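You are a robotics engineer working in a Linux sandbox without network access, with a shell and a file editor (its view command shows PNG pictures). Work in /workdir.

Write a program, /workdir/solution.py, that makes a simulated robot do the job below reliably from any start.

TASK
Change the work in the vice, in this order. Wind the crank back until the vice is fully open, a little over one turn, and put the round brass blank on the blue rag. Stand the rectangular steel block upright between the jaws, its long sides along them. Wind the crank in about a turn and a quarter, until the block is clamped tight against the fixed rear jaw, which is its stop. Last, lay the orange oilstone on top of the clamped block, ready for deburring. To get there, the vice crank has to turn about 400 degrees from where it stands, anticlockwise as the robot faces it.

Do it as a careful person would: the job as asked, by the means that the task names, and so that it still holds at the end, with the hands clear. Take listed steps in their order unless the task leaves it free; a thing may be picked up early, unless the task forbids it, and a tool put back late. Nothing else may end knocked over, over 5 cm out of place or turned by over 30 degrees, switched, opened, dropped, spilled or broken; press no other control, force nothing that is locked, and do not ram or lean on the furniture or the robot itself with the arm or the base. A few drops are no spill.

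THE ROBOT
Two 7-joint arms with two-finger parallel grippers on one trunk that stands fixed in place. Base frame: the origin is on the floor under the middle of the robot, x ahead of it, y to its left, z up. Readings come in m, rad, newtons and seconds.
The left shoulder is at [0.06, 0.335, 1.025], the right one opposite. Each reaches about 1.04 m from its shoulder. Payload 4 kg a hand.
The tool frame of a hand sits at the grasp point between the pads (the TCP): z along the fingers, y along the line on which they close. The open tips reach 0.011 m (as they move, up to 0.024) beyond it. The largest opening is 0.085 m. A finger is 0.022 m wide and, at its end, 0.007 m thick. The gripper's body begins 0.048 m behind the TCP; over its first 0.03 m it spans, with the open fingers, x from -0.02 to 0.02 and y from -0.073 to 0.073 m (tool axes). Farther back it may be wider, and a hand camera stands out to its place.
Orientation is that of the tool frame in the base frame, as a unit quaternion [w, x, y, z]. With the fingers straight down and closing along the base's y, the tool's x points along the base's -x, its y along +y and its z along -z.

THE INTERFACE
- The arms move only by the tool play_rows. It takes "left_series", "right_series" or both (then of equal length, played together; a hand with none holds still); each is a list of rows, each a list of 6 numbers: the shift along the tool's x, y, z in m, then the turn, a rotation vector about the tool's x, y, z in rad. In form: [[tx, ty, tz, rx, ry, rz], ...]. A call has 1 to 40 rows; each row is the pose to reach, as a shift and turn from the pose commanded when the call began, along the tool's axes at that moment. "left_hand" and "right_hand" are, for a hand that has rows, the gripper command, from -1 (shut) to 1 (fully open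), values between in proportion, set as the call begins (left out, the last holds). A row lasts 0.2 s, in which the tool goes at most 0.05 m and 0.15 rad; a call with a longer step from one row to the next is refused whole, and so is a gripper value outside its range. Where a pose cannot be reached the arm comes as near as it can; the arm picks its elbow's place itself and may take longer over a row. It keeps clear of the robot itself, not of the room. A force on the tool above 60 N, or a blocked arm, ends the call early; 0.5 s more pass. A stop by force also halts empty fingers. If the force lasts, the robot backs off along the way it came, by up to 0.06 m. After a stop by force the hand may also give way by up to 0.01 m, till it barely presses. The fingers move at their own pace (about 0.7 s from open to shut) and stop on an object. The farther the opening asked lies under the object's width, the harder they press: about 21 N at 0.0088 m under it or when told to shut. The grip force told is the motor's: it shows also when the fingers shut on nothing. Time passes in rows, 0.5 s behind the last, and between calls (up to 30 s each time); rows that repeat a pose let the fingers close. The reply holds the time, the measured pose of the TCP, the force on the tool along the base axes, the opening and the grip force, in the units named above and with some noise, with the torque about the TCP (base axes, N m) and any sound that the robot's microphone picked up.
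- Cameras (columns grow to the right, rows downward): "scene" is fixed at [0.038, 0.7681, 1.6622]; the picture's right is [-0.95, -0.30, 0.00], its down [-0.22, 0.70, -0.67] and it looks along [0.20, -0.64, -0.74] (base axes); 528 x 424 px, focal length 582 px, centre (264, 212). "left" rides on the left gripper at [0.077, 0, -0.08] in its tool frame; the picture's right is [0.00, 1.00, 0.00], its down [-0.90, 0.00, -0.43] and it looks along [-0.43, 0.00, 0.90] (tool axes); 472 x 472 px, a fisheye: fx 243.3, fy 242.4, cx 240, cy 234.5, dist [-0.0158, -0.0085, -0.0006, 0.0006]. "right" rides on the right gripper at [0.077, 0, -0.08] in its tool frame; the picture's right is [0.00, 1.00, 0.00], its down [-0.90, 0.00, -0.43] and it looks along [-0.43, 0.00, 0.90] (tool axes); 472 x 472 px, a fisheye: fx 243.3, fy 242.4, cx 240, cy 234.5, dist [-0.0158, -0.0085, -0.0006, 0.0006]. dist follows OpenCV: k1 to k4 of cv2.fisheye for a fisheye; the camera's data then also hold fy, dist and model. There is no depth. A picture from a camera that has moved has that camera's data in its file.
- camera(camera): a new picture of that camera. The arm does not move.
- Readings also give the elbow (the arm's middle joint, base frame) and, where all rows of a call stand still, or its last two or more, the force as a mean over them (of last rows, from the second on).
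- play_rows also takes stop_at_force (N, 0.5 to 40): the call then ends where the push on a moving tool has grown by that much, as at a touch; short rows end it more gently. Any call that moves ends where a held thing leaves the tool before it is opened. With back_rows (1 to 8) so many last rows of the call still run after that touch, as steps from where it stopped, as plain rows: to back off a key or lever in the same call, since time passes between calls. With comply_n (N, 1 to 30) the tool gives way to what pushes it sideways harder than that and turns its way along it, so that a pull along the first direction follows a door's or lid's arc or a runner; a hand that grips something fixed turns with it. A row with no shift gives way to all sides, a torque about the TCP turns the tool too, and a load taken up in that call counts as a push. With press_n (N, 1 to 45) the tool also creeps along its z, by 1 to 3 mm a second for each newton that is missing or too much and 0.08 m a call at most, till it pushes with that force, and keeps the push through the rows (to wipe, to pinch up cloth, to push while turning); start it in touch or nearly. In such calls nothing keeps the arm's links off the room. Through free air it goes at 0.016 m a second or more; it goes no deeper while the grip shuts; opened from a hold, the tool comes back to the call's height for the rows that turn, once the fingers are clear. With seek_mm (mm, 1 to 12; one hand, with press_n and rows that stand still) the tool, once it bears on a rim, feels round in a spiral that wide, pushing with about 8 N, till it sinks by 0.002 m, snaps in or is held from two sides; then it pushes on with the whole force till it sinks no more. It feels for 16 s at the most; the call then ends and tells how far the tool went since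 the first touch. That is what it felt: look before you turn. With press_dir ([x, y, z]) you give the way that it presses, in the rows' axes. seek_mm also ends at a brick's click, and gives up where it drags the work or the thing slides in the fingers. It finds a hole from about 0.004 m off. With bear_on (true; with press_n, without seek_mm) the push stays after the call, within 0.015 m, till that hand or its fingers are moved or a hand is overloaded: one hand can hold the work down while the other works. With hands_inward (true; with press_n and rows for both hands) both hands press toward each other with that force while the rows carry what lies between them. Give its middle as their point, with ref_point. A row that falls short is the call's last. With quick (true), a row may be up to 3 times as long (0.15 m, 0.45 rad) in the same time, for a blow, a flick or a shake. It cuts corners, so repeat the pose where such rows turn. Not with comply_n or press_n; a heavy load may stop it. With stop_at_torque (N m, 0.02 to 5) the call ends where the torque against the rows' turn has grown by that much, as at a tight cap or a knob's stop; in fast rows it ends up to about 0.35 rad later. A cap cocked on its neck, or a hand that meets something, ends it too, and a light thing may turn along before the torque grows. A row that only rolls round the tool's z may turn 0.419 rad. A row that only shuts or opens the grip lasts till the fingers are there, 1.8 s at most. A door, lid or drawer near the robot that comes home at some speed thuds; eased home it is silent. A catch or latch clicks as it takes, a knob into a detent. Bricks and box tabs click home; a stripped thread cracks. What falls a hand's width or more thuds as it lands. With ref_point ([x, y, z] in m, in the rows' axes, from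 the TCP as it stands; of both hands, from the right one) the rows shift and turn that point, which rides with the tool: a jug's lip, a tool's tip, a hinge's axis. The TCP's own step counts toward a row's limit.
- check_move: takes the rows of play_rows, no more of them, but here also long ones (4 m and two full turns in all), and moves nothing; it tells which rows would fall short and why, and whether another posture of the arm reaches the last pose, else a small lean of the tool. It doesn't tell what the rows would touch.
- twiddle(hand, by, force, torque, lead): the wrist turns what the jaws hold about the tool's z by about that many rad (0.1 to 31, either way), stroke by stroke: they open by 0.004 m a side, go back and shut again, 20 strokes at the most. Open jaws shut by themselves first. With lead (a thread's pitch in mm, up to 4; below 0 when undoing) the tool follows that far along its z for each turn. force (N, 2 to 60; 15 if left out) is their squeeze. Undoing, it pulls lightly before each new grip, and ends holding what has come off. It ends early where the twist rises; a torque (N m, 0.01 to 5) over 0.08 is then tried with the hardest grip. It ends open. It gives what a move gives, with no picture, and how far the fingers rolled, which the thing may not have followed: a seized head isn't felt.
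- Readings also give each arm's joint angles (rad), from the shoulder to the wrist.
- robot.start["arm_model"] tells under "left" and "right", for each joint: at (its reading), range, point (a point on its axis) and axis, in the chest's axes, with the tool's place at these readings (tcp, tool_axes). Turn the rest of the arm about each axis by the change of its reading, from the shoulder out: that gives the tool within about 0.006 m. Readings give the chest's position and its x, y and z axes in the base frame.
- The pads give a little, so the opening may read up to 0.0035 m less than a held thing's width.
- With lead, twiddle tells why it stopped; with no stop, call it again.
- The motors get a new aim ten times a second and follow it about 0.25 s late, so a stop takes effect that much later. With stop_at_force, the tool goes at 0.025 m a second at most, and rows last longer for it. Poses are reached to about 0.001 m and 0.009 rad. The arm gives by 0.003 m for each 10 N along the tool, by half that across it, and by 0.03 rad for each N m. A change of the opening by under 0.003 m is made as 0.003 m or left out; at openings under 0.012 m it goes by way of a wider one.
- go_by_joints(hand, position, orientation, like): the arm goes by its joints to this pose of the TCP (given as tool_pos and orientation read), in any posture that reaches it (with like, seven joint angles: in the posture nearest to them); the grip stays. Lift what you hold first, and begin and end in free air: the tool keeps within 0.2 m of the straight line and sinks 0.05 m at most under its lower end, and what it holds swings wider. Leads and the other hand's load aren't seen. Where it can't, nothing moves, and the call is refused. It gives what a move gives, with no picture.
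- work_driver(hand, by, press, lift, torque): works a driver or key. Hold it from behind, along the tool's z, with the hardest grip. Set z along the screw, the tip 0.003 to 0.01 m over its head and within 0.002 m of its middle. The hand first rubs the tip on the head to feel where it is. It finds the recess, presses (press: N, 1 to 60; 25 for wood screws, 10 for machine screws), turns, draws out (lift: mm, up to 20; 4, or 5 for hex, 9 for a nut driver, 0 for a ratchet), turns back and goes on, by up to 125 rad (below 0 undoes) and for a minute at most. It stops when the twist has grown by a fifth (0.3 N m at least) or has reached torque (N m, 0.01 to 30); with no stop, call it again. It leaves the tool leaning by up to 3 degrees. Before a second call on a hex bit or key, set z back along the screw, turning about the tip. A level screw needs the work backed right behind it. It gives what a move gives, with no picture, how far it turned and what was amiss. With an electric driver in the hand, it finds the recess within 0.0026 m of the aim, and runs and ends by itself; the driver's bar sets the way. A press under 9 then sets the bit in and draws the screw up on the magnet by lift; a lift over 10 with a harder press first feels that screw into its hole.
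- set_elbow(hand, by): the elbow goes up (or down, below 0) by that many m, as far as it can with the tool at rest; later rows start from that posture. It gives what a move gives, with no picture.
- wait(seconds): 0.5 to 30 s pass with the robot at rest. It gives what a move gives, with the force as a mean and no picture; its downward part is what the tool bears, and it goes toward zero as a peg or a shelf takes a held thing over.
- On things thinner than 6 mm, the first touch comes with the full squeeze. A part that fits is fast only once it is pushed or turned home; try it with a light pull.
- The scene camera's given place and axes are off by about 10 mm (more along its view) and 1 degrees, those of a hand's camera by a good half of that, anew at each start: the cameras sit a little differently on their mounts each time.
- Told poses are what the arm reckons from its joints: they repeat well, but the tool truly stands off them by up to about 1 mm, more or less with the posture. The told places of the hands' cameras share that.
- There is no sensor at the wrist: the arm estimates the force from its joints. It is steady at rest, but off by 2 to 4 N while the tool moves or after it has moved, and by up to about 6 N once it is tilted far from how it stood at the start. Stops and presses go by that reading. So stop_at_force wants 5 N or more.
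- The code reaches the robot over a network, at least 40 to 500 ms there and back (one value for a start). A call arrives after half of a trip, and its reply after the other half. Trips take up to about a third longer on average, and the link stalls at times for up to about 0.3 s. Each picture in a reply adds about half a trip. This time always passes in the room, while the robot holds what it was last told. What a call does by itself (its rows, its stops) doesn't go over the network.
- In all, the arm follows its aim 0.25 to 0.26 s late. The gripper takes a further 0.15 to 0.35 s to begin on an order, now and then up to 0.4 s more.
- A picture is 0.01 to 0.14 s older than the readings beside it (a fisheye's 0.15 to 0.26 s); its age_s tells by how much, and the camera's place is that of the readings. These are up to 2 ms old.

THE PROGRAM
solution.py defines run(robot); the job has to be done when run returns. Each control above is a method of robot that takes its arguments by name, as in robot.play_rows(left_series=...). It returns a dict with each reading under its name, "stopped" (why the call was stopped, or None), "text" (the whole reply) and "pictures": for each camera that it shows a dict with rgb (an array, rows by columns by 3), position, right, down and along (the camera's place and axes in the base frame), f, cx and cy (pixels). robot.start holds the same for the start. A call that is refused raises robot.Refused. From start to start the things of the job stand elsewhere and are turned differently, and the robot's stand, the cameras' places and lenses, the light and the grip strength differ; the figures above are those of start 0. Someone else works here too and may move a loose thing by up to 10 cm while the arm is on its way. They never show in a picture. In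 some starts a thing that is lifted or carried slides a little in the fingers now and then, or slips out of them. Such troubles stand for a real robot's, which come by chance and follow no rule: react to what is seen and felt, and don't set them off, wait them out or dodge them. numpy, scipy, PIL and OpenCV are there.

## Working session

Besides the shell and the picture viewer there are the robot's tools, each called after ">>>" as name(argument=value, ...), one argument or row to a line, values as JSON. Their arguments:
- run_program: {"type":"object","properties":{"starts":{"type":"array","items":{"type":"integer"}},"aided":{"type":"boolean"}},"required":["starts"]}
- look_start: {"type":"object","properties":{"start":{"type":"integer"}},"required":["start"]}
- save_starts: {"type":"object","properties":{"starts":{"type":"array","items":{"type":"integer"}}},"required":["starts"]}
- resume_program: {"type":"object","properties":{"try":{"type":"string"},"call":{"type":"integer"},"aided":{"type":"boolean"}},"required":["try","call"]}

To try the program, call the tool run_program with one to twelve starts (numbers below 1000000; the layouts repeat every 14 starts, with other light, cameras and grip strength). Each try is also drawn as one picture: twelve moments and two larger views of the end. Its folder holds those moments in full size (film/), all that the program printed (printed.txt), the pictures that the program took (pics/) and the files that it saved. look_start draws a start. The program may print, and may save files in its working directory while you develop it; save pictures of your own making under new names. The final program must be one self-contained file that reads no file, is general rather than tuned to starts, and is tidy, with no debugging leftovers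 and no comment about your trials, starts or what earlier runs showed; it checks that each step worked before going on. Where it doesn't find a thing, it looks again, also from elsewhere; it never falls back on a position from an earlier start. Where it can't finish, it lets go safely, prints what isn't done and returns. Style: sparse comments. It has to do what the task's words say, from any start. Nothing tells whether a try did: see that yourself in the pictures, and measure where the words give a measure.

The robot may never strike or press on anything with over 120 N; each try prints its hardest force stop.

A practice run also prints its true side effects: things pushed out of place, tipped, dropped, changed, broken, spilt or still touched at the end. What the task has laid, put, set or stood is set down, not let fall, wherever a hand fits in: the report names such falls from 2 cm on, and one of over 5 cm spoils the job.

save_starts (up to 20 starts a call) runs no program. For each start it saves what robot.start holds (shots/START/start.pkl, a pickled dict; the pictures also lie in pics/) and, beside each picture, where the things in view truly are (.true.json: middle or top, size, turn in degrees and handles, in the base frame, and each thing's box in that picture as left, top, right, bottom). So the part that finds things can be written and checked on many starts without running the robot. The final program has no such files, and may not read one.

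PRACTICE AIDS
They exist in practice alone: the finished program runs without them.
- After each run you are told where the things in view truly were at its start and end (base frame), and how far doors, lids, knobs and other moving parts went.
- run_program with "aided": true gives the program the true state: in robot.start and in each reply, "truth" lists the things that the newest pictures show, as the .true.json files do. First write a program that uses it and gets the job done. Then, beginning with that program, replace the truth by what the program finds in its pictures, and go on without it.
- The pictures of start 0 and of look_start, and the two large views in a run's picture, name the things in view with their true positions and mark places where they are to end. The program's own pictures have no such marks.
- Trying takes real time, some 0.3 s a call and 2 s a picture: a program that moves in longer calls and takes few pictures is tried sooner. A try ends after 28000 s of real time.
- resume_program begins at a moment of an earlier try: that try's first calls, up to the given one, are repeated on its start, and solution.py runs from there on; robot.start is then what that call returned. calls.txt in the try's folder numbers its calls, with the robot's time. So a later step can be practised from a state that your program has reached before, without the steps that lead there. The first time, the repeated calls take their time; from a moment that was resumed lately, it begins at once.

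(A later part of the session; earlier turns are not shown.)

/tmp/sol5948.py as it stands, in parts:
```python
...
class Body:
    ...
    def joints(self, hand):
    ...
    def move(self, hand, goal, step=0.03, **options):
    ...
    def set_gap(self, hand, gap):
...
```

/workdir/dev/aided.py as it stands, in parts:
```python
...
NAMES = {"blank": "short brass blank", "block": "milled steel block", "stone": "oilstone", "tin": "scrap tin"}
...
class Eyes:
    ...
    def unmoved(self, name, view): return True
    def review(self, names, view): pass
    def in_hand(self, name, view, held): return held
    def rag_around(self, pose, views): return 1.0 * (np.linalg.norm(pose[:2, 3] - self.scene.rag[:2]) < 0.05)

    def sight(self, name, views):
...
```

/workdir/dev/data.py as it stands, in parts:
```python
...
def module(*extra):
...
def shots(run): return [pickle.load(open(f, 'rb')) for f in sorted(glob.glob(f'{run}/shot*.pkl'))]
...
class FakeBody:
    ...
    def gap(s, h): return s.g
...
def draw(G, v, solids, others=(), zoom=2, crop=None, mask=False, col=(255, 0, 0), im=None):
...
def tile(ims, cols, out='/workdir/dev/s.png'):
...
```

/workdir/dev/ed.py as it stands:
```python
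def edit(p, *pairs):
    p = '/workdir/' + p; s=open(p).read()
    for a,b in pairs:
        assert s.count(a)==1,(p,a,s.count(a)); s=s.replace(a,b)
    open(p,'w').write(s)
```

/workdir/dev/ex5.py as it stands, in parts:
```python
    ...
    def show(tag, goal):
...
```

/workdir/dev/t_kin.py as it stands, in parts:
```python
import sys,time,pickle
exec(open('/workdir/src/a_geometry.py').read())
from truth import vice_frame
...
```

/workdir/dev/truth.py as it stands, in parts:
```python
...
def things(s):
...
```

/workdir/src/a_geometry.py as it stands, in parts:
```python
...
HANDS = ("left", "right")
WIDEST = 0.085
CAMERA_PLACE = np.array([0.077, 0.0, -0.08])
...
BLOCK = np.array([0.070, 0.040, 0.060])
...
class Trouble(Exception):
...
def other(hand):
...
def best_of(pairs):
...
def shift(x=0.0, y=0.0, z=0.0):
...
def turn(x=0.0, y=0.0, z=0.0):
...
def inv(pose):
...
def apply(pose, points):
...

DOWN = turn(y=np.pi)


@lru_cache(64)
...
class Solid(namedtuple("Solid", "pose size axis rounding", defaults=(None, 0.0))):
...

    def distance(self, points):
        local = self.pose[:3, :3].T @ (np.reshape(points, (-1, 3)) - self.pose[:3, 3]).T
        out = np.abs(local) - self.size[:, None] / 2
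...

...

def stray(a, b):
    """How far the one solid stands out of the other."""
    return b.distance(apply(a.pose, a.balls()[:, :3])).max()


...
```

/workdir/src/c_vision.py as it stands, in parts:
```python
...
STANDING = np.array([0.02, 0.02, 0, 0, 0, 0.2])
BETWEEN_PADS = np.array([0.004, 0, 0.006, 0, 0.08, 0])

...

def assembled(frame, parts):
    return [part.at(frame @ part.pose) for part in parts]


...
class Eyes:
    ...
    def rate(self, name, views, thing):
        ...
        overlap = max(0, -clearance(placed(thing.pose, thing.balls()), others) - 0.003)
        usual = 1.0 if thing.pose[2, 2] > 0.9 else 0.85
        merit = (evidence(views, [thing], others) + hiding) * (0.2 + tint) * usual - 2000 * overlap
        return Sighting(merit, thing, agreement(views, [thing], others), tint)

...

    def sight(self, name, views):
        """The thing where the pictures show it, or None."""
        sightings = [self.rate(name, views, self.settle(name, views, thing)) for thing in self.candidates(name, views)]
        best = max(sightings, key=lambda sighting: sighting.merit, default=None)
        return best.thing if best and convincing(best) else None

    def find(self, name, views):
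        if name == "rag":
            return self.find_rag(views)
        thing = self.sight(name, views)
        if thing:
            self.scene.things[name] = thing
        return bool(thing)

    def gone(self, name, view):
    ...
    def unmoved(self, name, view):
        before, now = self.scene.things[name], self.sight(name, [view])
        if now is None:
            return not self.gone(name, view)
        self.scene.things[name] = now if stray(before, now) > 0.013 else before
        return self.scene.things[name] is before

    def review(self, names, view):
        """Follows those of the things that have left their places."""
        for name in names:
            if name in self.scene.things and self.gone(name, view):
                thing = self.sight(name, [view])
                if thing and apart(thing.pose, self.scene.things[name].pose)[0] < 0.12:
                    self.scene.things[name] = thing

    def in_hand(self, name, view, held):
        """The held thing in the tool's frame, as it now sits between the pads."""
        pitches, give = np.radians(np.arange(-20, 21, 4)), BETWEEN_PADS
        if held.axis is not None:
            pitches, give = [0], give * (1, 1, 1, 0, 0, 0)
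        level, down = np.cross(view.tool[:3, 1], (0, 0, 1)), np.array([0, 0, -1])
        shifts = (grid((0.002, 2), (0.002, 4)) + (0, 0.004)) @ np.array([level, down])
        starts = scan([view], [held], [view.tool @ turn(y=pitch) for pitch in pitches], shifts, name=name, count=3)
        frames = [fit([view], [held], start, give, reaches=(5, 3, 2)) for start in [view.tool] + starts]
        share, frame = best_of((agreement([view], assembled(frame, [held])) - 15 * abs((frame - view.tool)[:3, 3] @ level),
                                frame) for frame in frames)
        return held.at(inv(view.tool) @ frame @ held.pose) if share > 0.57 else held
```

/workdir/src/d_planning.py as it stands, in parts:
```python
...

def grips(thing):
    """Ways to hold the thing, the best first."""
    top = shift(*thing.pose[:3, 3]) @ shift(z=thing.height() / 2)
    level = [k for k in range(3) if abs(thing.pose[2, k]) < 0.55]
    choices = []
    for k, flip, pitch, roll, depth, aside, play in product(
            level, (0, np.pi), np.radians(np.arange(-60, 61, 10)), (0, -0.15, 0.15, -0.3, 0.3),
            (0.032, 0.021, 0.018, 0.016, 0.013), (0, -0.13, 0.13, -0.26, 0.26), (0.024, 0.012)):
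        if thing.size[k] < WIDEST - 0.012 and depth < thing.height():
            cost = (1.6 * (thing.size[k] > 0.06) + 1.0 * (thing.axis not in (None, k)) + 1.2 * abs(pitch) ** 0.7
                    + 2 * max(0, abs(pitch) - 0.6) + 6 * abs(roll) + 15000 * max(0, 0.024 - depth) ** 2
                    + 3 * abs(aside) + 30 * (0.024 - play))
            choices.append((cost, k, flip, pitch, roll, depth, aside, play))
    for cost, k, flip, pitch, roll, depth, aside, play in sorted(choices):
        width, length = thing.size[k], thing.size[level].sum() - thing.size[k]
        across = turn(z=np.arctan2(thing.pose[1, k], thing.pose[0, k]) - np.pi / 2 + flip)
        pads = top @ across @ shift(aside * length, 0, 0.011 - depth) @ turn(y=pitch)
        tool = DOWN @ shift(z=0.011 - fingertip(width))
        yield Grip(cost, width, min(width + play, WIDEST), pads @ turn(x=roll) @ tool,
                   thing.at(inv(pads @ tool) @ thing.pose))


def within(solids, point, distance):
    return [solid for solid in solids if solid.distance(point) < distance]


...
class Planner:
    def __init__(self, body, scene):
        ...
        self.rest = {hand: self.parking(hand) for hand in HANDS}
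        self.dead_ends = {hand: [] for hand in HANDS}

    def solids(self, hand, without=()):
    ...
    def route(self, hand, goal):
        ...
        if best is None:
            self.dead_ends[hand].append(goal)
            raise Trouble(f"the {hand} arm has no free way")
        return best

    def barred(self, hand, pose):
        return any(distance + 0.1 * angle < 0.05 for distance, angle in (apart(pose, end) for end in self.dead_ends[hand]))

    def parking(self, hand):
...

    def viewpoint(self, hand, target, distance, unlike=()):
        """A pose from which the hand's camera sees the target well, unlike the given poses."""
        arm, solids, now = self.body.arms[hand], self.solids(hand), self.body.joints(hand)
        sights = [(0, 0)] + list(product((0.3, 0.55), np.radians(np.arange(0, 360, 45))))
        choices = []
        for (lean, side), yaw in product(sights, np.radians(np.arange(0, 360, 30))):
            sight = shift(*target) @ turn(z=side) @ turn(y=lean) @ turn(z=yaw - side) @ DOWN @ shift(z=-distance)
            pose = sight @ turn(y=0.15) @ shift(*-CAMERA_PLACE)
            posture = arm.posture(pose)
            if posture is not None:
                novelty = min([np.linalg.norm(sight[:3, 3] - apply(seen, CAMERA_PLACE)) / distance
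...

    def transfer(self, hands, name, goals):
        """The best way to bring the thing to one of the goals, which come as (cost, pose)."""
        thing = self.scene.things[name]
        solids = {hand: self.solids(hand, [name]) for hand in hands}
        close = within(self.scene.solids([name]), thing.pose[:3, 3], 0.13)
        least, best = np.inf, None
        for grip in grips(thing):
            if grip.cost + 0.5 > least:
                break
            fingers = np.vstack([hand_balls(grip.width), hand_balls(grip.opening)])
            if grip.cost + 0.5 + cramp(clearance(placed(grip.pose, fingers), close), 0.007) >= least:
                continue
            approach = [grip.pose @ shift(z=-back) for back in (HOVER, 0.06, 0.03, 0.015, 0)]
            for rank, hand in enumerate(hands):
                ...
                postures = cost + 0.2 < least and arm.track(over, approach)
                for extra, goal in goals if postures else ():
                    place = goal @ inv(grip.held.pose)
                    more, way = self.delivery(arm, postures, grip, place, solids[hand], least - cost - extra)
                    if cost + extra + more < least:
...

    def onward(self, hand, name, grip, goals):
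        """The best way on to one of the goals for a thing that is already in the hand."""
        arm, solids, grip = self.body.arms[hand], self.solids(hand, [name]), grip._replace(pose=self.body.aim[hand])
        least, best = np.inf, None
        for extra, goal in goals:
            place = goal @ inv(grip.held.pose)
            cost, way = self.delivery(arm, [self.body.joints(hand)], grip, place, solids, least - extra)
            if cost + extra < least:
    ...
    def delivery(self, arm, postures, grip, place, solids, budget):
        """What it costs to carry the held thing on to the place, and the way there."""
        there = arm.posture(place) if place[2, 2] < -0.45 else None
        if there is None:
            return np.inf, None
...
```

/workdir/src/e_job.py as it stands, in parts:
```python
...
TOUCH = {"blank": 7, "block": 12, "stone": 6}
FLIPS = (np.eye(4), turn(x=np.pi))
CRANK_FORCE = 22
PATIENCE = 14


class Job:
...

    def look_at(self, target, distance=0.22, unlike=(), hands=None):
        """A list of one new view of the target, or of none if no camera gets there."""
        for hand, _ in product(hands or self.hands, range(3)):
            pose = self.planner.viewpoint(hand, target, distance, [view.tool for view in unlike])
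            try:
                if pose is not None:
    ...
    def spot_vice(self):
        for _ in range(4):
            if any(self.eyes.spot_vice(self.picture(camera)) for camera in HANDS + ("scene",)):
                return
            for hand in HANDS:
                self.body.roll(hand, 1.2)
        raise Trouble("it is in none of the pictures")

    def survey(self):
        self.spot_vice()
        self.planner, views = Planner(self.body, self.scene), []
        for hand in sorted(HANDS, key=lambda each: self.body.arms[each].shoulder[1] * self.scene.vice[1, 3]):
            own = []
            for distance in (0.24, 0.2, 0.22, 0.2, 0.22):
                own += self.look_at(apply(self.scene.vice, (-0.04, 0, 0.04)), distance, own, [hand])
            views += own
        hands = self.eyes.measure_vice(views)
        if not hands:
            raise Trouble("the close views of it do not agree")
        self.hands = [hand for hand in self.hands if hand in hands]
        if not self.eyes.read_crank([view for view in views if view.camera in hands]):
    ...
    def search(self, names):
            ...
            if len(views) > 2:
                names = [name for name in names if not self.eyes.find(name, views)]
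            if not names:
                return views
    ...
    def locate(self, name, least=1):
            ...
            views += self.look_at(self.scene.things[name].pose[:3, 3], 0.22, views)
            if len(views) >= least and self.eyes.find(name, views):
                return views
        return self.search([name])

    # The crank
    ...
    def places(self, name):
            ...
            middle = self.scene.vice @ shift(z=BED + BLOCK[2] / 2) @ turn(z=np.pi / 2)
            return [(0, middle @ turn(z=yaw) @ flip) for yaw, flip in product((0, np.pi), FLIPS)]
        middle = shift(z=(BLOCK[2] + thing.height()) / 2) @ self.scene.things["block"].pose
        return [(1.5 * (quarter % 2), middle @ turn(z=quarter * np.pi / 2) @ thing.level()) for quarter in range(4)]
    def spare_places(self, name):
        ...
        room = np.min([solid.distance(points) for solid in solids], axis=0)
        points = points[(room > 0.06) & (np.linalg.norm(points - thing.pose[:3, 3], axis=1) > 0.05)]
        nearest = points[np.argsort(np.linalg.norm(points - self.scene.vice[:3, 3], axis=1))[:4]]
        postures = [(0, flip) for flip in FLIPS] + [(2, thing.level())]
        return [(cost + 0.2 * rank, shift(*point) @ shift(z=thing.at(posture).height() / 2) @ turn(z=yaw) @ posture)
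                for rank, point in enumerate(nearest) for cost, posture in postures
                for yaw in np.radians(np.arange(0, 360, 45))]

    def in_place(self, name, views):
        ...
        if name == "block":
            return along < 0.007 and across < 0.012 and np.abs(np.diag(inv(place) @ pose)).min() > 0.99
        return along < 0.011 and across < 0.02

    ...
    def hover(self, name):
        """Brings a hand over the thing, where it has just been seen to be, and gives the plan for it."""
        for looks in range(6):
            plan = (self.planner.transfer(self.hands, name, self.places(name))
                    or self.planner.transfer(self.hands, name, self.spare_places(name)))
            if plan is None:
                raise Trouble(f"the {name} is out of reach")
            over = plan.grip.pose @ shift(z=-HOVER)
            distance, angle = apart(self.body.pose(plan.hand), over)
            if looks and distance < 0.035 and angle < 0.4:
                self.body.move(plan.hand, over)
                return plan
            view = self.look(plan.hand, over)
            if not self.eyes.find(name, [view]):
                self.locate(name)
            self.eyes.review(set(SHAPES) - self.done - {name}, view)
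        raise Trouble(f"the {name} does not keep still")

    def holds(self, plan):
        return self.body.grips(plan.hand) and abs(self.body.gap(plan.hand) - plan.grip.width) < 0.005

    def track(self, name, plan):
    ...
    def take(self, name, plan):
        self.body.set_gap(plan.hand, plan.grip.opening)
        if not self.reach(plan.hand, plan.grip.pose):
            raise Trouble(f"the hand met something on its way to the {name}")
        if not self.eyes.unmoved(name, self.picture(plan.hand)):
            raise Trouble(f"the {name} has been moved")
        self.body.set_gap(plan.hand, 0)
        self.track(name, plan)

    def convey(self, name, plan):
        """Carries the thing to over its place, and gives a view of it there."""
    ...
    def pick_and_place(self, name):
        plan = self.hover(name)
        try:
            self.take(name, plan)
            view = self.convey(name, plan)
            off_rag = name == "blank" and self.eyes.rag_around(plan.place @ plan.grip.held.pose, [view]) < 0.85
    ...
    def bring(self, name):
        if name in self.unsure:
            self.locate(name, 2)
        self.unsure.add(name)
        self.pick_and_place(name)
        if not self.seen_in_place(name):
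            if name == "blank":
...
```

```bash
cd /workdir/dev && cp -r ../src ../old/src_v2 && python3 - <<'E'
from ed import edit
edit('src/a_geometry.py',
('''DOWN = turn(y=np.pi)
''','''DOWN = turn(y=np.pi)
HALF_TURNS = (np.eye(4), turn(x=np.pi), turn(y=np.pi), turn(z=np.pi))
'''),
('''    def distance(self, points):
''','''    def like(self, other):
        """The same solid, with its axes pointing the way of the other's as far as its symmetry allows."""
        poses = [self.pose @ half for half in HALF_TURNS]
        return self.at(max(poses, key=lambda pose: np.sum(pose[:3, :3] * other.pose[:3, :3])))

    def distance(self, points):
'''),
('''def stray(a, b):
    """How far the one solid stands out of the other."""
    return b.distance(apply(a.pose, a.balls()[:, :3])).max()
''','''def coincide(a, b):
    aligned = np.abs(np.diag(inv(a.pose) @ b.pose))
    stray = b.distance(apply(a.pose, a.balls()[:, :3])).max()
    return stray < 0.013 and (aligned.min() if a.axis is None else aligned[a.axis]) > 0.9
'''))
edit('src/c_vision.py',
('''BETWEEN_PADS =''','''TUMBLED = np.array([0.02, 0.02, 0.02, 0.15, 0.15, 0.15])
BETWEEN_PADS ='''),
('''def assembled(frame, parts):
''','''def speckle(patch):
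    """How far the few strongest round spots in a patch stand out from its grain."""
    level = cv2.GaussianBlur(np.log(patch.mean(2) + 30), (0, 0), 1.3)
    xx, yy, xy = (cv2.Sobel(level, -1, *order) for order in ((2, 0), (0, 2), (1, 1)))
    spots = (np.abs(xx + yy) / 2 - np.hypot((xx - yy) / 2, xy))[3:-3, 3:-3]
    strongest = np.sort(spots[spots == cv2.dilate(spots, np.ones((5, 5)))])[::-1][:23]
    return strongest[:5][-1] / max(strongest[-1], 1e-6)


def assembled(frame, parts):
'''),
('''        usual = 1.0 if thing.pose[2, 2] > 0.9 else 0.85
''','''        usual = 1.0 if abs(thing.pose[2, 2]) > 0.99 else 0.85
'''),
('''    def sight(self, name, views):
        """The thing where the pictures show it, or None."""
        sightings = [self.rate(name, views, self.settle(name, views, thing)) for thing in self.candidates(name, views)]
        best = max(sightings, key=lambda sighting: sighting.merit, default=None)
        return best.thing if best and convincing(best) else None

    def find(self, name, views):
        if name == "rag":
            return self.find_rag(views)
        thing = self.sight(name, views)
        if thing:
            self.scene.things[name] = thing
        return bool(thing)
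''','''    def leaning(self, name, views, point):
        """Poses near the point in which the thing leans, with one of its axes still level."""
        shape, angles = SHAPES[name], np.radians(np.arange(0, 180, 7.5))
        levels = (np.eye(4), turn(z=np.pi / 2), turn(y=np.pi / 2)) if shape.axis is None else (np.eye(4),)
        views = sorted(views, key=lambda view: np.linalg.norm(view.eye - point))[:3]
        for level in levels:
            frames = [shift(*point) @ turn(z=yaw) @ turn(x=roll) @ level for yaw, roll in product(angles, angles)]
            for frame in scan(views, [shape], frames, grid(*[(0.005, 3)] * 3), self.screens(name), name, 5):
                yield shape.at(frame)

    def sight(self, name, views, tumbled=False):
        """The thing where the pictures show it, or None."""
        last = self.scene.things.get(name)

        def worth(sighting):
            stays = last and len(views) == 1 and coincide(sighting.thing, last)
            return 1.5 * sighting.merit + 4 if stays else sighting.merit

        sightings = [self.rate(name, views, self.settle(name, views, thing)) for thing in self.candidates(name, views)]
        best = max(sightings, key=worth, default=None)
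        if best and tumbled and len(views) > 2 and best.edges < 0.68:
            seed = max(sightings, key=lambda sighting: sighting.edges * sighting.tint).thing
            sightings += [self.rate(name, views, self.settle(name, views, thing, TUMBLED))
                          for thing in [best.thing, *self.leaning(name, views, seed.pose[:3, 3])]]
            best = max(sightings, key=worth)
        return best.thing.like(last or SHAPES[name]) if best and convincing(best) else None

    def find(self, name, views, tumbled=False):
        if name == "rag":
            return self.find_rag(views)
        thing = self.sight(name, views, tumbled)
        if thing:
            self.scene.things[name] = thing
        return bool(thing)

    def confirm(self, name, view):
        """Whether the picture shows the thing where it was thought to be; if so, takes its exact place from it."""
        thing = self.sight(name, [view])
        if thing and coincide(thing, self.scene.things[name]):
            self.scene.things[name] = thing
        return self.scene.things[name] is thing
'''),
('''        before, now = self.scene.things[name], self.sight(name, [view])
        if now is None:
            return not self.gone(name, view)
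        self.scene.things[name] = now if stray(before, now) > 0.013 else before
        return self.scene.things[name] is before

    def review(self, names, view):
        """Follows those of the things that have left their places."""
        for name in names:
            if name in self.scene.things and self.gone(name, view):
                thing = self.sight(name, [view])
                if thing and apart(thing.pose, self.scene.things[name].pose)[0] < 0.12:
                    self.scene.things[name] = thing
''','''        thing = self.sight(name, [view])
        return coincide(thing, self.scene.things[name]) if thing else not self.gone(name, view)

    def review(self, names, views):
        """Follows those of the things that may have left their places."""
        for name in sorted(names & set(self.scene.things)):
            if len(views) > 2 or self.gone(name, views[0]):
                thing = self.sight(name, views)
                if thing and apart(thing.pose, self.scene.things[name].pose)[0] < 0.12:
                    self.scene.things[name] = thing

    def burrs(self, pose, view):
        """How speckled the top of the block at this pose looks, or 0 if it doesn't show."""
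        x, y = (np.arange(0.004, side - 0.004, 0.0007) - side / 2 for side in BLOCK[:2])
        points = apply(pose, np.dstack(np.meshgrid(x, y, [BLOCK[2] / 2])))
        if view.sees(points[::4, ::4].reshape(-1, 3), self.screens("block")).mean() < 0.95:
            return 0.0
        return speckle(view.read(view.rgb, view.project(points)))
'''))
edit('src/d_planning.py',
('''def grips(thing):
    """Ways to hold the thing, the best first."""
    top = shift(*thing.pose[:3, 3]) @ shift(z=thing.height() / 2)
    level = [k for k in range(3) if abs(thing.pose[2, k]) < 0.55]
    choices = []
    for k, flip, pitch, roll, depth, aside, play in product(
            level, (0, np.pi), np.radians(np.arange(-60, 61, 10)), (0, -0.15, 0.15, -0.3, 0.3),
            (0.032, 0.021, 0.018, 0.016, 0.013), (0, -0.13, 0.13, -0.26, 0.26), (0.024, 0.012)):
        if thing.size[k] < WIDEST - 0.012 and depth < thing.height():
            cost = (1.6 * (thing.size[k] > 0.06) + 1.0 * (thing.axis not in (None, k)) + 1.2 * abs(pitch) ** 0.7
                    + 2 * max(0, abs(pitch) - 0.6) + 6 * abs(roll) + 15000 * max(0, 0.024 - depth) ** 2
                    + 3 * abs(aside) + 30 * (0.024 - play))
            choices.append((cost, k, flip, pitch, roll, depth, aside, play))
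    for cost, k, flip, pitch, roll, depth, aside, play in sorted(choices):
        width, length = thing.size[k], thing.size[level].sum() - thing.size[k]
        across = turn(z=np.arctan2(thing.pose[1, k], thing.pose[0, k]) - np.pi / 2 + flip)
        pads = top @ across @ shift(aside * length, 0, 0.011 - depth) @ turn(y=pitch)
        tool = DOWN @ shift(z=0.011 - fingertip(width))
        yield Grip(cost, width, min(width + play, WIDEST), pads @ turn(x=roll) @ tool,
                   thing.at(inv(pads @ tool) @ thing.pose))
''','''def grips(thing, plain=False):
    """Ways to hold the thing, the best first."""
    rolls, depths = (0, -0.15, 0.15, -0.3, 0.3), (0.032, 0.021, 0.018, 0.016, 0.013)
    details = product(rolls, depths, (0, -0.13, 0.13, -0.26, 0.26), (0.024, 0.012))
    choices = []
    for k, flip, pitch, (roll, depth, aside, play) in product(
            range(3), (0, np.pi), np.radians(np.arange(-60, 61, 10)), [(0, 0.021, 0, 0.024)] if plain else details):
        if abs(thing.pose[2, k]) < 0.6 and thing.size[k] < WIDEST - 0.012 and depth < thing.size.min():
            cost = (1.6 * (thing.size[k] > 0.06) + 1.0 * (thing.axis not in (None, k)) + 2 * abs(thing.pose[2, k])
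                    + 1.2 * abs(pitch) ** 0.7 + 2 * max(0, abs(pitch) - 0.6) + 6 * abs(roll)
                    + 15000 * max(0, 0.024 - depth) ** 2 + 3 * abs(aside) + 30 * (0.024 - play))
            choices.append((cost, k, flip, pitch, roll, depth, aside, play))
    for cost, k, flip, pitch, roll, depth, aside, play in sorted(choices):
        (x, y, z), width = thing.pose[:3, k], thing.size[k]
        across = shift(*thing.pose[:3, 3]) @ turn(z=np.arctan2(-x, y)) @ turn(x=np.arcsin(z)) @ turn(z=flip)
        square = thing.at(inv(across) @ thing.pose)
        length = np.abs(square.pose[0, :3]) @ thing.size
        pads = across @ shift(aside * length, 0, square.height() / 2 + 0.011 - depth) @ turn(y=pitch)
        tool = DOWN @ shift(z=0.011 - fingertip(width))
        if thing.distance(pads[:3, 3]) < -0.001:
            yield Grip(cost, width, min(width + play, WIDEST), pads @ turn(x=roll) @ tool,
                       thing.at(inv(pads @ tool) @ thing.pose))
'''),
('''        self.dead_ends = {hand: [] for hand in HANDS}
''','''        self.dead_ends = []
'''),
('''            self.dead_ends[hand].append(goal)
''','''            self.bar(hand, goal, 0.05)
'''),
('''    def barred(self, hand, pose):
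        return any(distance + 0.1 * angle < 0.05 for distance, angle in (apart(pose, end) for end in self.dead_ends[hand]))
''','''    def bar(self, hand, pose, reach):
        """Keeps later plans away from a pose that has led nowhere."""
        self.dead_ends.append((hand, pose, reach))

    def barred(self, hand, pose):
        return any(each == hand and np.dot(apart(pose, end), (1, 0.1)) < reach for each, end, reach in self.dead_ends)
'''),
('''    def viewpoint(self, hand, target, distance, unlike=()):
        """A pose from which the hand's camera sees the target well, unlike the given poses."""
        arm, solids, now = self.body.arms[hand], self.solids(hand), self.body.joints(hand)
        sights = [(0, 0)] + list(product((0.3, 0.55), np.radians(np.arange(0, 360, 45))))
        choices = []
        for (lean, side), yaw in product(sights, np.radians(np.arange(0, 360, 30))):
            sight = shift(*target) @ turn(z=side) @ turn(y=lean) @ turn(z=yaw - side) @ DOWN @ shift(z=-distance)
            pose = sight @ turn(y=0.15) @ shift(*-CAMERA_PLACE)
            posture = arm.posture(pose)
''','''    def viewpoint(self, hand, target, distance, unlike=(), facing=None):
        """A pose from which the hand's camera sees the target, or a face there, well and unlike the given poses."""
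        arm, solids, now = self.body.arms[hand], self.solids(hand), self.body.joints(hand)
        sides = np.radians(np.arange(0, 360, 45))
        sights = [(0, 0), *product((0.3, 0.55), sides)] if facing is None else product((0.6, 0.85), sides)
        choices = []
        for (lean, side), yaw in product(sights, np.radians(np.arange(0, 360, 30))):
            sight = shift(*target) @ turn(z=side) @ turn(y=lean) @ turn(z=yaw - side) @ DOWN @ shift(z=-distance)
            pose = sight @ turn(y=0.15) @ shift(*-CAMERA_PLACE)
            posture = arm.posture(pose) if facing is None or sight[:3, 2] @ facing < -0.45 else None
'''),
('''    def transfer(self, hands, name, goals):
        """The best way to bring the thing to one of the goals, which come as (cost, pose)."""
''','''    def transfer(self, hands, name, goals, limit=np.inf):
        """The best way to bring the thing to one of the goals, which come as (cost, pose)."""
'''),
('''        least, best = np.inf, None
        for grip in grips(thing):
            if grip.cost + 0.5 > least:
                break
            fingers = np.vstack([hand_balls(grip.width), hand_balls(grip.opening)])
            if grip.cost + 0.5 + cramp(clearance(placed(grip.pose, fingers), close), 0.007) >= least:
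                continue
''','''        least, best = limit, None
        for grip in grips(thing):
            if grip.cost + 0.5 > least:
                break
            places = places_for(grip, goals)
            fingers = np.vstack([hand_balls(grip.width), hand_balls(grip.opening)])
            if not places or grip.cost + 0.5 + cramp(clearance(placed(grip.pose, fingers), close), 0.007) >= least:
                continue
'''),
('''                for extra, goal in goals if postures else ():
                    place = goal @ inv(grip.held.pose)
                    more, way''','''                for extra, place in places if postures else ():
                    more, way'''),
('''    def onward(self, hand, name, grip, goals):
''','''    def handy(self, hands, name, pose, goals):
        """Whether the thing, at this pose, offers a plain grip with which a hand can bring it to one of the goals."""
        for grip, hand in product(grips(self.scene.things[name].at(pose), plain=True), hands):
            arm = self.body.arms[hand]
            if any(place[2, 2] < -0.6 and arm.posture(place) is not None for _, place in places_for(grip, goals)):
                over = arm.posture(grip.pose @ shift(z=-HOVER))
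                there = over is not None and arm.track(over, [grip.pose])
                balls = there and [arm.balls(posture, grip.opening) for posture in (over, *there)]
                if there and np.all(clearance(np.array(balls), self.solids(hand, [name])) > (0.02, 0.006)):
                    return True
        return False

    def onward(self, hand, name, grip, goals):
'''),
('''        for extra, goal in goals:
            place = goal @ inv(grip.held.pose)
            cost, way''','''        for extra, place in places_for(grip, goals):
            cost, way'''),
('''        there = arm.posture(place) if place[2, 2] < -0.45 else None
''','''        there = arm.posture(place) if budget > 0 else None
'''),
('''def within(solids, point, distance):
''','''def places_for(grip, goals):
    """The tool's poses that put the held thing at the goals, as far as it then points downward."""
    thing_to_tool = inv(grip.held.pose)
    places = [(cost, goal @ thing_to_tool) for cost, goal in goals]
    return [(cost, place) for cost, place in places if place[2, 2] < -0.45]


def within(solids, point, distance):
'''))
edit('src/e_job.py',
('''FLIPS = (np.eye(4), turn(x=np.pi))
''',''),
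('''    def look_at(self, target, distance=0.22, unlike=(), hands=None):''','''    def look_at(self, target, distance=0.22, unlike=(), hands=None, facing=None):'''),
('''[view.tool for view in unlike])
            try:''','''[view.tool for view in unlike], facing)
            try:'''),
('''                names = [name for name in names if not self.eyes.find(name, views)]
''','''                names = [name for name in names if not self.eyes.find(name, views, name in self.unsure)]
'''),
('''            if len(views) >= least and self.eyes.find(name, views):
                return views
        return self.search([name])
''','''            if len(views) == 3:
                self.eyes.review(set(SHAPES) - self.done - {name}, views)
            if len(views) >= least and self.eyes.find(name, views, name in self.unsure):
                return views
        return self.search([name])

    def find_top(self):
        """Makes the block's z point out of its top, the face that bears the burrs."""
        block, ratings = self.scene.things["block"], []
        for pose in sorted((block.pose, block.pose @ turn(x=np.pi)), key=lambda pose: -pose[2, 2]):
            views, rating = [], 0
            for _ in range(3):
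                if all(each < BURRED for each, _ in ratings) and rating < BURRED:
                    views += self.look_at(apply(pose, (0, 0, BLOCK[2] / 2)), 0.19, views, facing=pose[:3, 2])
                    rating = max((self.eyes.burrs(pose, view) for view in views), default=0)
            ratings.append((rating or UNDECIDED, pose))
        self.scene.things["block"] = block.at(best_of(ratings)[1])

    def recover(self, name):
        """Finds a thing that may have fallen and tumbled."""
        before = self.scene.things[name]
        self.locate(name, 3)
        if apart(before.pose, self.scene.things[name].pose)[0] > 0.05:
            self.locate(name, 3)
        if name == "block":
            self.find_top()
'''),
('''CRANK_FORCE = 22
''','''CRANK_FORCE = 22
BURRED, UNDECIDED = 3.0, 1.9
'''),
('''            return [(0, middle @ turn(z=yaw) @ flip) for yaw, flip in product((0, np.pi), FLIPS)]
''','''            return [(0, middle), (0, middle @ turn(z=np.pi))]
'''),
('''        points = points[(room > 0.06) & (np.linalg.norm(points - thing.pose[:3, 3], axis=1) > 0.05)]
        nearest = points[np.argsort(np.linalg.norm(points - self.scene.vice[:3, 3], axis=1))[:4]]
        postures = [(0, flip) for flip in FLIPS] + [(2, thing.level())]
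        return [(cost + 0.2 * rank, shift(*point) @ shift(z=thing.at(posture).height() / 2) @ turn(z=yaw) @ posture)
                for rank, point in enumerate(nearest) for cost, posture in postures
                for yaw in np.radians(np.arange(0, 360, 45))]
''','''        free = (room > 0.055) & (np.linalg.norm(points - self.scene.rag, axis=1) > 0.17)
        order = np.argsort(np.linalg.norm(points - self.scene.vice[:3, 3], axis=1) - 3 * np.minimum(room, 0.1))
        postures = [(2, thing.level())]
        if name == "block":
            postures += [(0, np.eye(4)), (1.5, turn(x=np.pi / 2)), (1.5, turn(x=-np.pi / 2))]
        return [(cost + 0.1 * rank, shift(*point) @ shift(z=thing.at(posture).height() / 2) @ turn(z=yaw) @ posture)
                for rank, point in enumerate(points[order[free[order]][:6]]) for cost, posture in postures
                for yaw in np.radians(np.arange(0, 360, 45))]

    def plan(self, name):
        """A way to bring the thing to its place or, where that is awkward, first to a handier one."""
        transfer, places = partial(self.planner.transfer, self.hands, name), self.places(name)
        plan = transfer(places, AWKWARD)
        if plan is None:
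            spare = self.spare_places(name)
            handy = [(cost, pose) for cost, pose in spare if self.planner.handy(self.hands, name, pose, places)]
            plan = transfer(handy, AWKWARD + 1) or transfer(places) or transfer(handy) or transfer(spare)
        if plan is None:
            raise Trouble(f"the {name} is out of reach")
        return plan
'''),
('''BURRED, UNDECIDED = 3.0, 1.9
''','''BURRED, UNDECIDED = 3.0, 1.9
AWKWARD = 6.5
'''),
('''            return along < 0.007 and across < 0.012 and np.abs(np.diag(inv(place) @ pose)).min() > 0.99
''','''            return along < 0.007 and across < 0.012 and min(pose[2, 2], abs(pose[:3, 0] @ place[:3, 0])) > 0.99
'''),
('''        for looks in range(6):
            plan = (self.planner.transfer(self.hands, name, self.places(name))
                    or self.planner.transfer(self.hands, name, self.spare_places(name)))
            if plan is None:
                raise Trouble(f"the {name} is out of reach")
            over = plan.grip.pose @ shift(z=-HOVER)
            distance, angle = apart(self.body.pose(plan.hand), over)
            if looks and distance < 0.035 and angle < 0.4:
                self.body.move(plan.hand, over)
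                return plan
            view = self.look(plan.hand, over)
            if not self.eyes.find(name, [view]):
                self.locate(name)
            self.eyes.review(set(SHAPES) - self.done - {name}, view)
        raise Trouble(f"the {name} does not keep still")
''','''        for _ in range(4):
            plan = self.plan(name)
            view = self.look(plan.hand, plan.grip.pose @ shift(z=-HOVER))
            self.eyes.review(set(SHAPES) - self.done - {name}, [view])
            if self.eyes.confirm(name, view) or (name in self.unsure and not self.eyes.gone(name, view)):
                break
            self.locate(name, 3)
            self.unsure.add(name)
        else:
            raise Trouble(f"the {name} does not keep still")
        plan = self.plan(name)
        over = plan.grip.pose @ shift(z=-HOVER)
        distance, angle = apart(self.body.pose(plan.hand), over)
        if distance < 0.035 and angle < 0.4:
            self.body.move(plan.hand, over)
        else:
            self.travel(plan.hand, over)
        return plan
'''),
('''abs(self.body.gap(plan.hand) - plan.grip.width) < 0.005
''','''-0.005 < self.body.gap(plan.hand) - plan.grip.width < 0.0075
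'''),
('''        self.body.set_gap(plan.hand, plan.grip.opening)
        if not self.reach(plan.hand, plan.grip.pose):
            raise Trouble(f"the hand met something on its way to the {name}")
        if not self.eyes.unmoved(name, self.picture(plan.hand)):
            raise Trouble(f"the {name} has been moved")
        self.body.set_gap(plan.hand, 0)
        self.track(name, plan)
''','''        self.body.set_gap(plan.hand, plan.grip.opening)
        if self.reach(plan.hand, plan.grip.pose):
            if not self.eyes.unmoved(name, self.picture(plan.hand)):
                raise Trouble(f"the {name} has been moved")
            self.body.set_gap(plan.hand, 0)
        if not self.holds(plan):
            self.planner.bar(plan.hand, plan.grip.pose @ shift(z=-HOVER), 0.008)
            raise Trouble(f"the fingers did not get round the {name}")
'''),
('''        plan = self.hover(name)
        try:
''','''        plan = self.hover(name)
        self.unsure.add(name)
        try:
'''),
('''            self.locate(name, 2)
        self.unsure.add(name)
        self.pick_and_place(name)
''','''            self.recover(name)
        self.pick_and_place(name)
'''))
edit('dev/aided.py',
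('''    def review(self, names, view): pass
''','''    def review(self, names, view): pass
    def confirm(self, name, view): return self.find(name, [view])
    def burrs(self, pose, view): return 5.0 if pose[:3, 2] @ self.sight("block", [view]).pose[:3, 2] > 0 else 1.5
'''),
('def sight(self, name, views):','def sight(self, name, views, tumbled=False):'),
('def find(self, name, views):','def find(self, name, views, tumbled=False):'))
E
cat > t_lean.py <<'E'
from data import *
import time
G=module()
def case(run,name,idx,review=True):
    S=shots('/workdir/runs/'+run); b=FakeBody(); b.mounts=S[idx[0]]['mounts']; V=[]
    for i in idx:
        s=S[i]; b.tool,b.g=s['tool'],s['gap']; V.append(G.View(s['pic'],s['cam'],b))
    sc=G.Scene(); d=S[idx[0]]['scene']; sc.vice,sc.crank,sc.rag=d['vice'],d['crank'],d['rag']; sc.things={n:G.SHAPES[n].at(p) for n,p in d['things'].items()}
    E=G.Eyes(sc); t0=time.time()
    if review: E.review(set(G.SHAPES)-{name}-{'block':{'blank'},'stone':{'blank','block'}}.get(name,set()),V)
    t1=time.time(); th=E.sight(name,V,True); t=S[idx[-1]]['truth'][NAMES[name]]
    if th:
        r=E.rate(name,V,th); ax=1 if name=='blank' else 2
        print(run,name,'err',((th.pose[:3,3]-t['centre'])*1e3).round(1),'tilt %.0f true %s'%(np.degrees(np.arccos(np.clip(th.pose[2,ax],-1,1))),t['tilt']),'m %.0f e %.2f t %.2f'%(r.merit,r.edges,r.tint),'%.0f+%.0fs'%(t1-t0,time.time()-t1),flush=True)
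    else: print(run,name,None,'true tilt',t['tilt'],flush=True)
    return draw(G,V[0],[th] if th else [],zoom=1.5,crop=(100,400,90,390))
if __name__=='__main__':
    ims=[case(r,n,list(map(int,i.split(',')))) for r,n,i in (a.split(':') for a in sys.argv[2:])]
    tile(ims,len(ims),sys.argv[1])
E
export OMP_NUM_THREADS=1 OPENBLAS_NUM_THREADS=1
python3 t_lean.py /tmp/a.png 015_start29:blank:16,17,18 015_start28:blank:16,17,18 015_start33:block:25,26,27 & python3 t_lean.py /tmp/b.png 015_start35:block:24,25,26 015_start40:block:24,25,26 ; wait
```

```text
015_start29 blank err [0.8 0.3 0.4] tilt 90 true 90 m 43 e 0.68 t 0.60 14+2s
015_start35 block None true tilt 54
015_start28 blank err [ -4.9   0.1 -12.2] tilt 105 true 71 m 26 e 0.51 t 0.85 15+8s
015_start40 block None true tilt 56
015_start33 block err [ 0.8 -2.3 -2.1] tilt 85 true 94 m 63 e 0.64 t 0.91 5+32s
```

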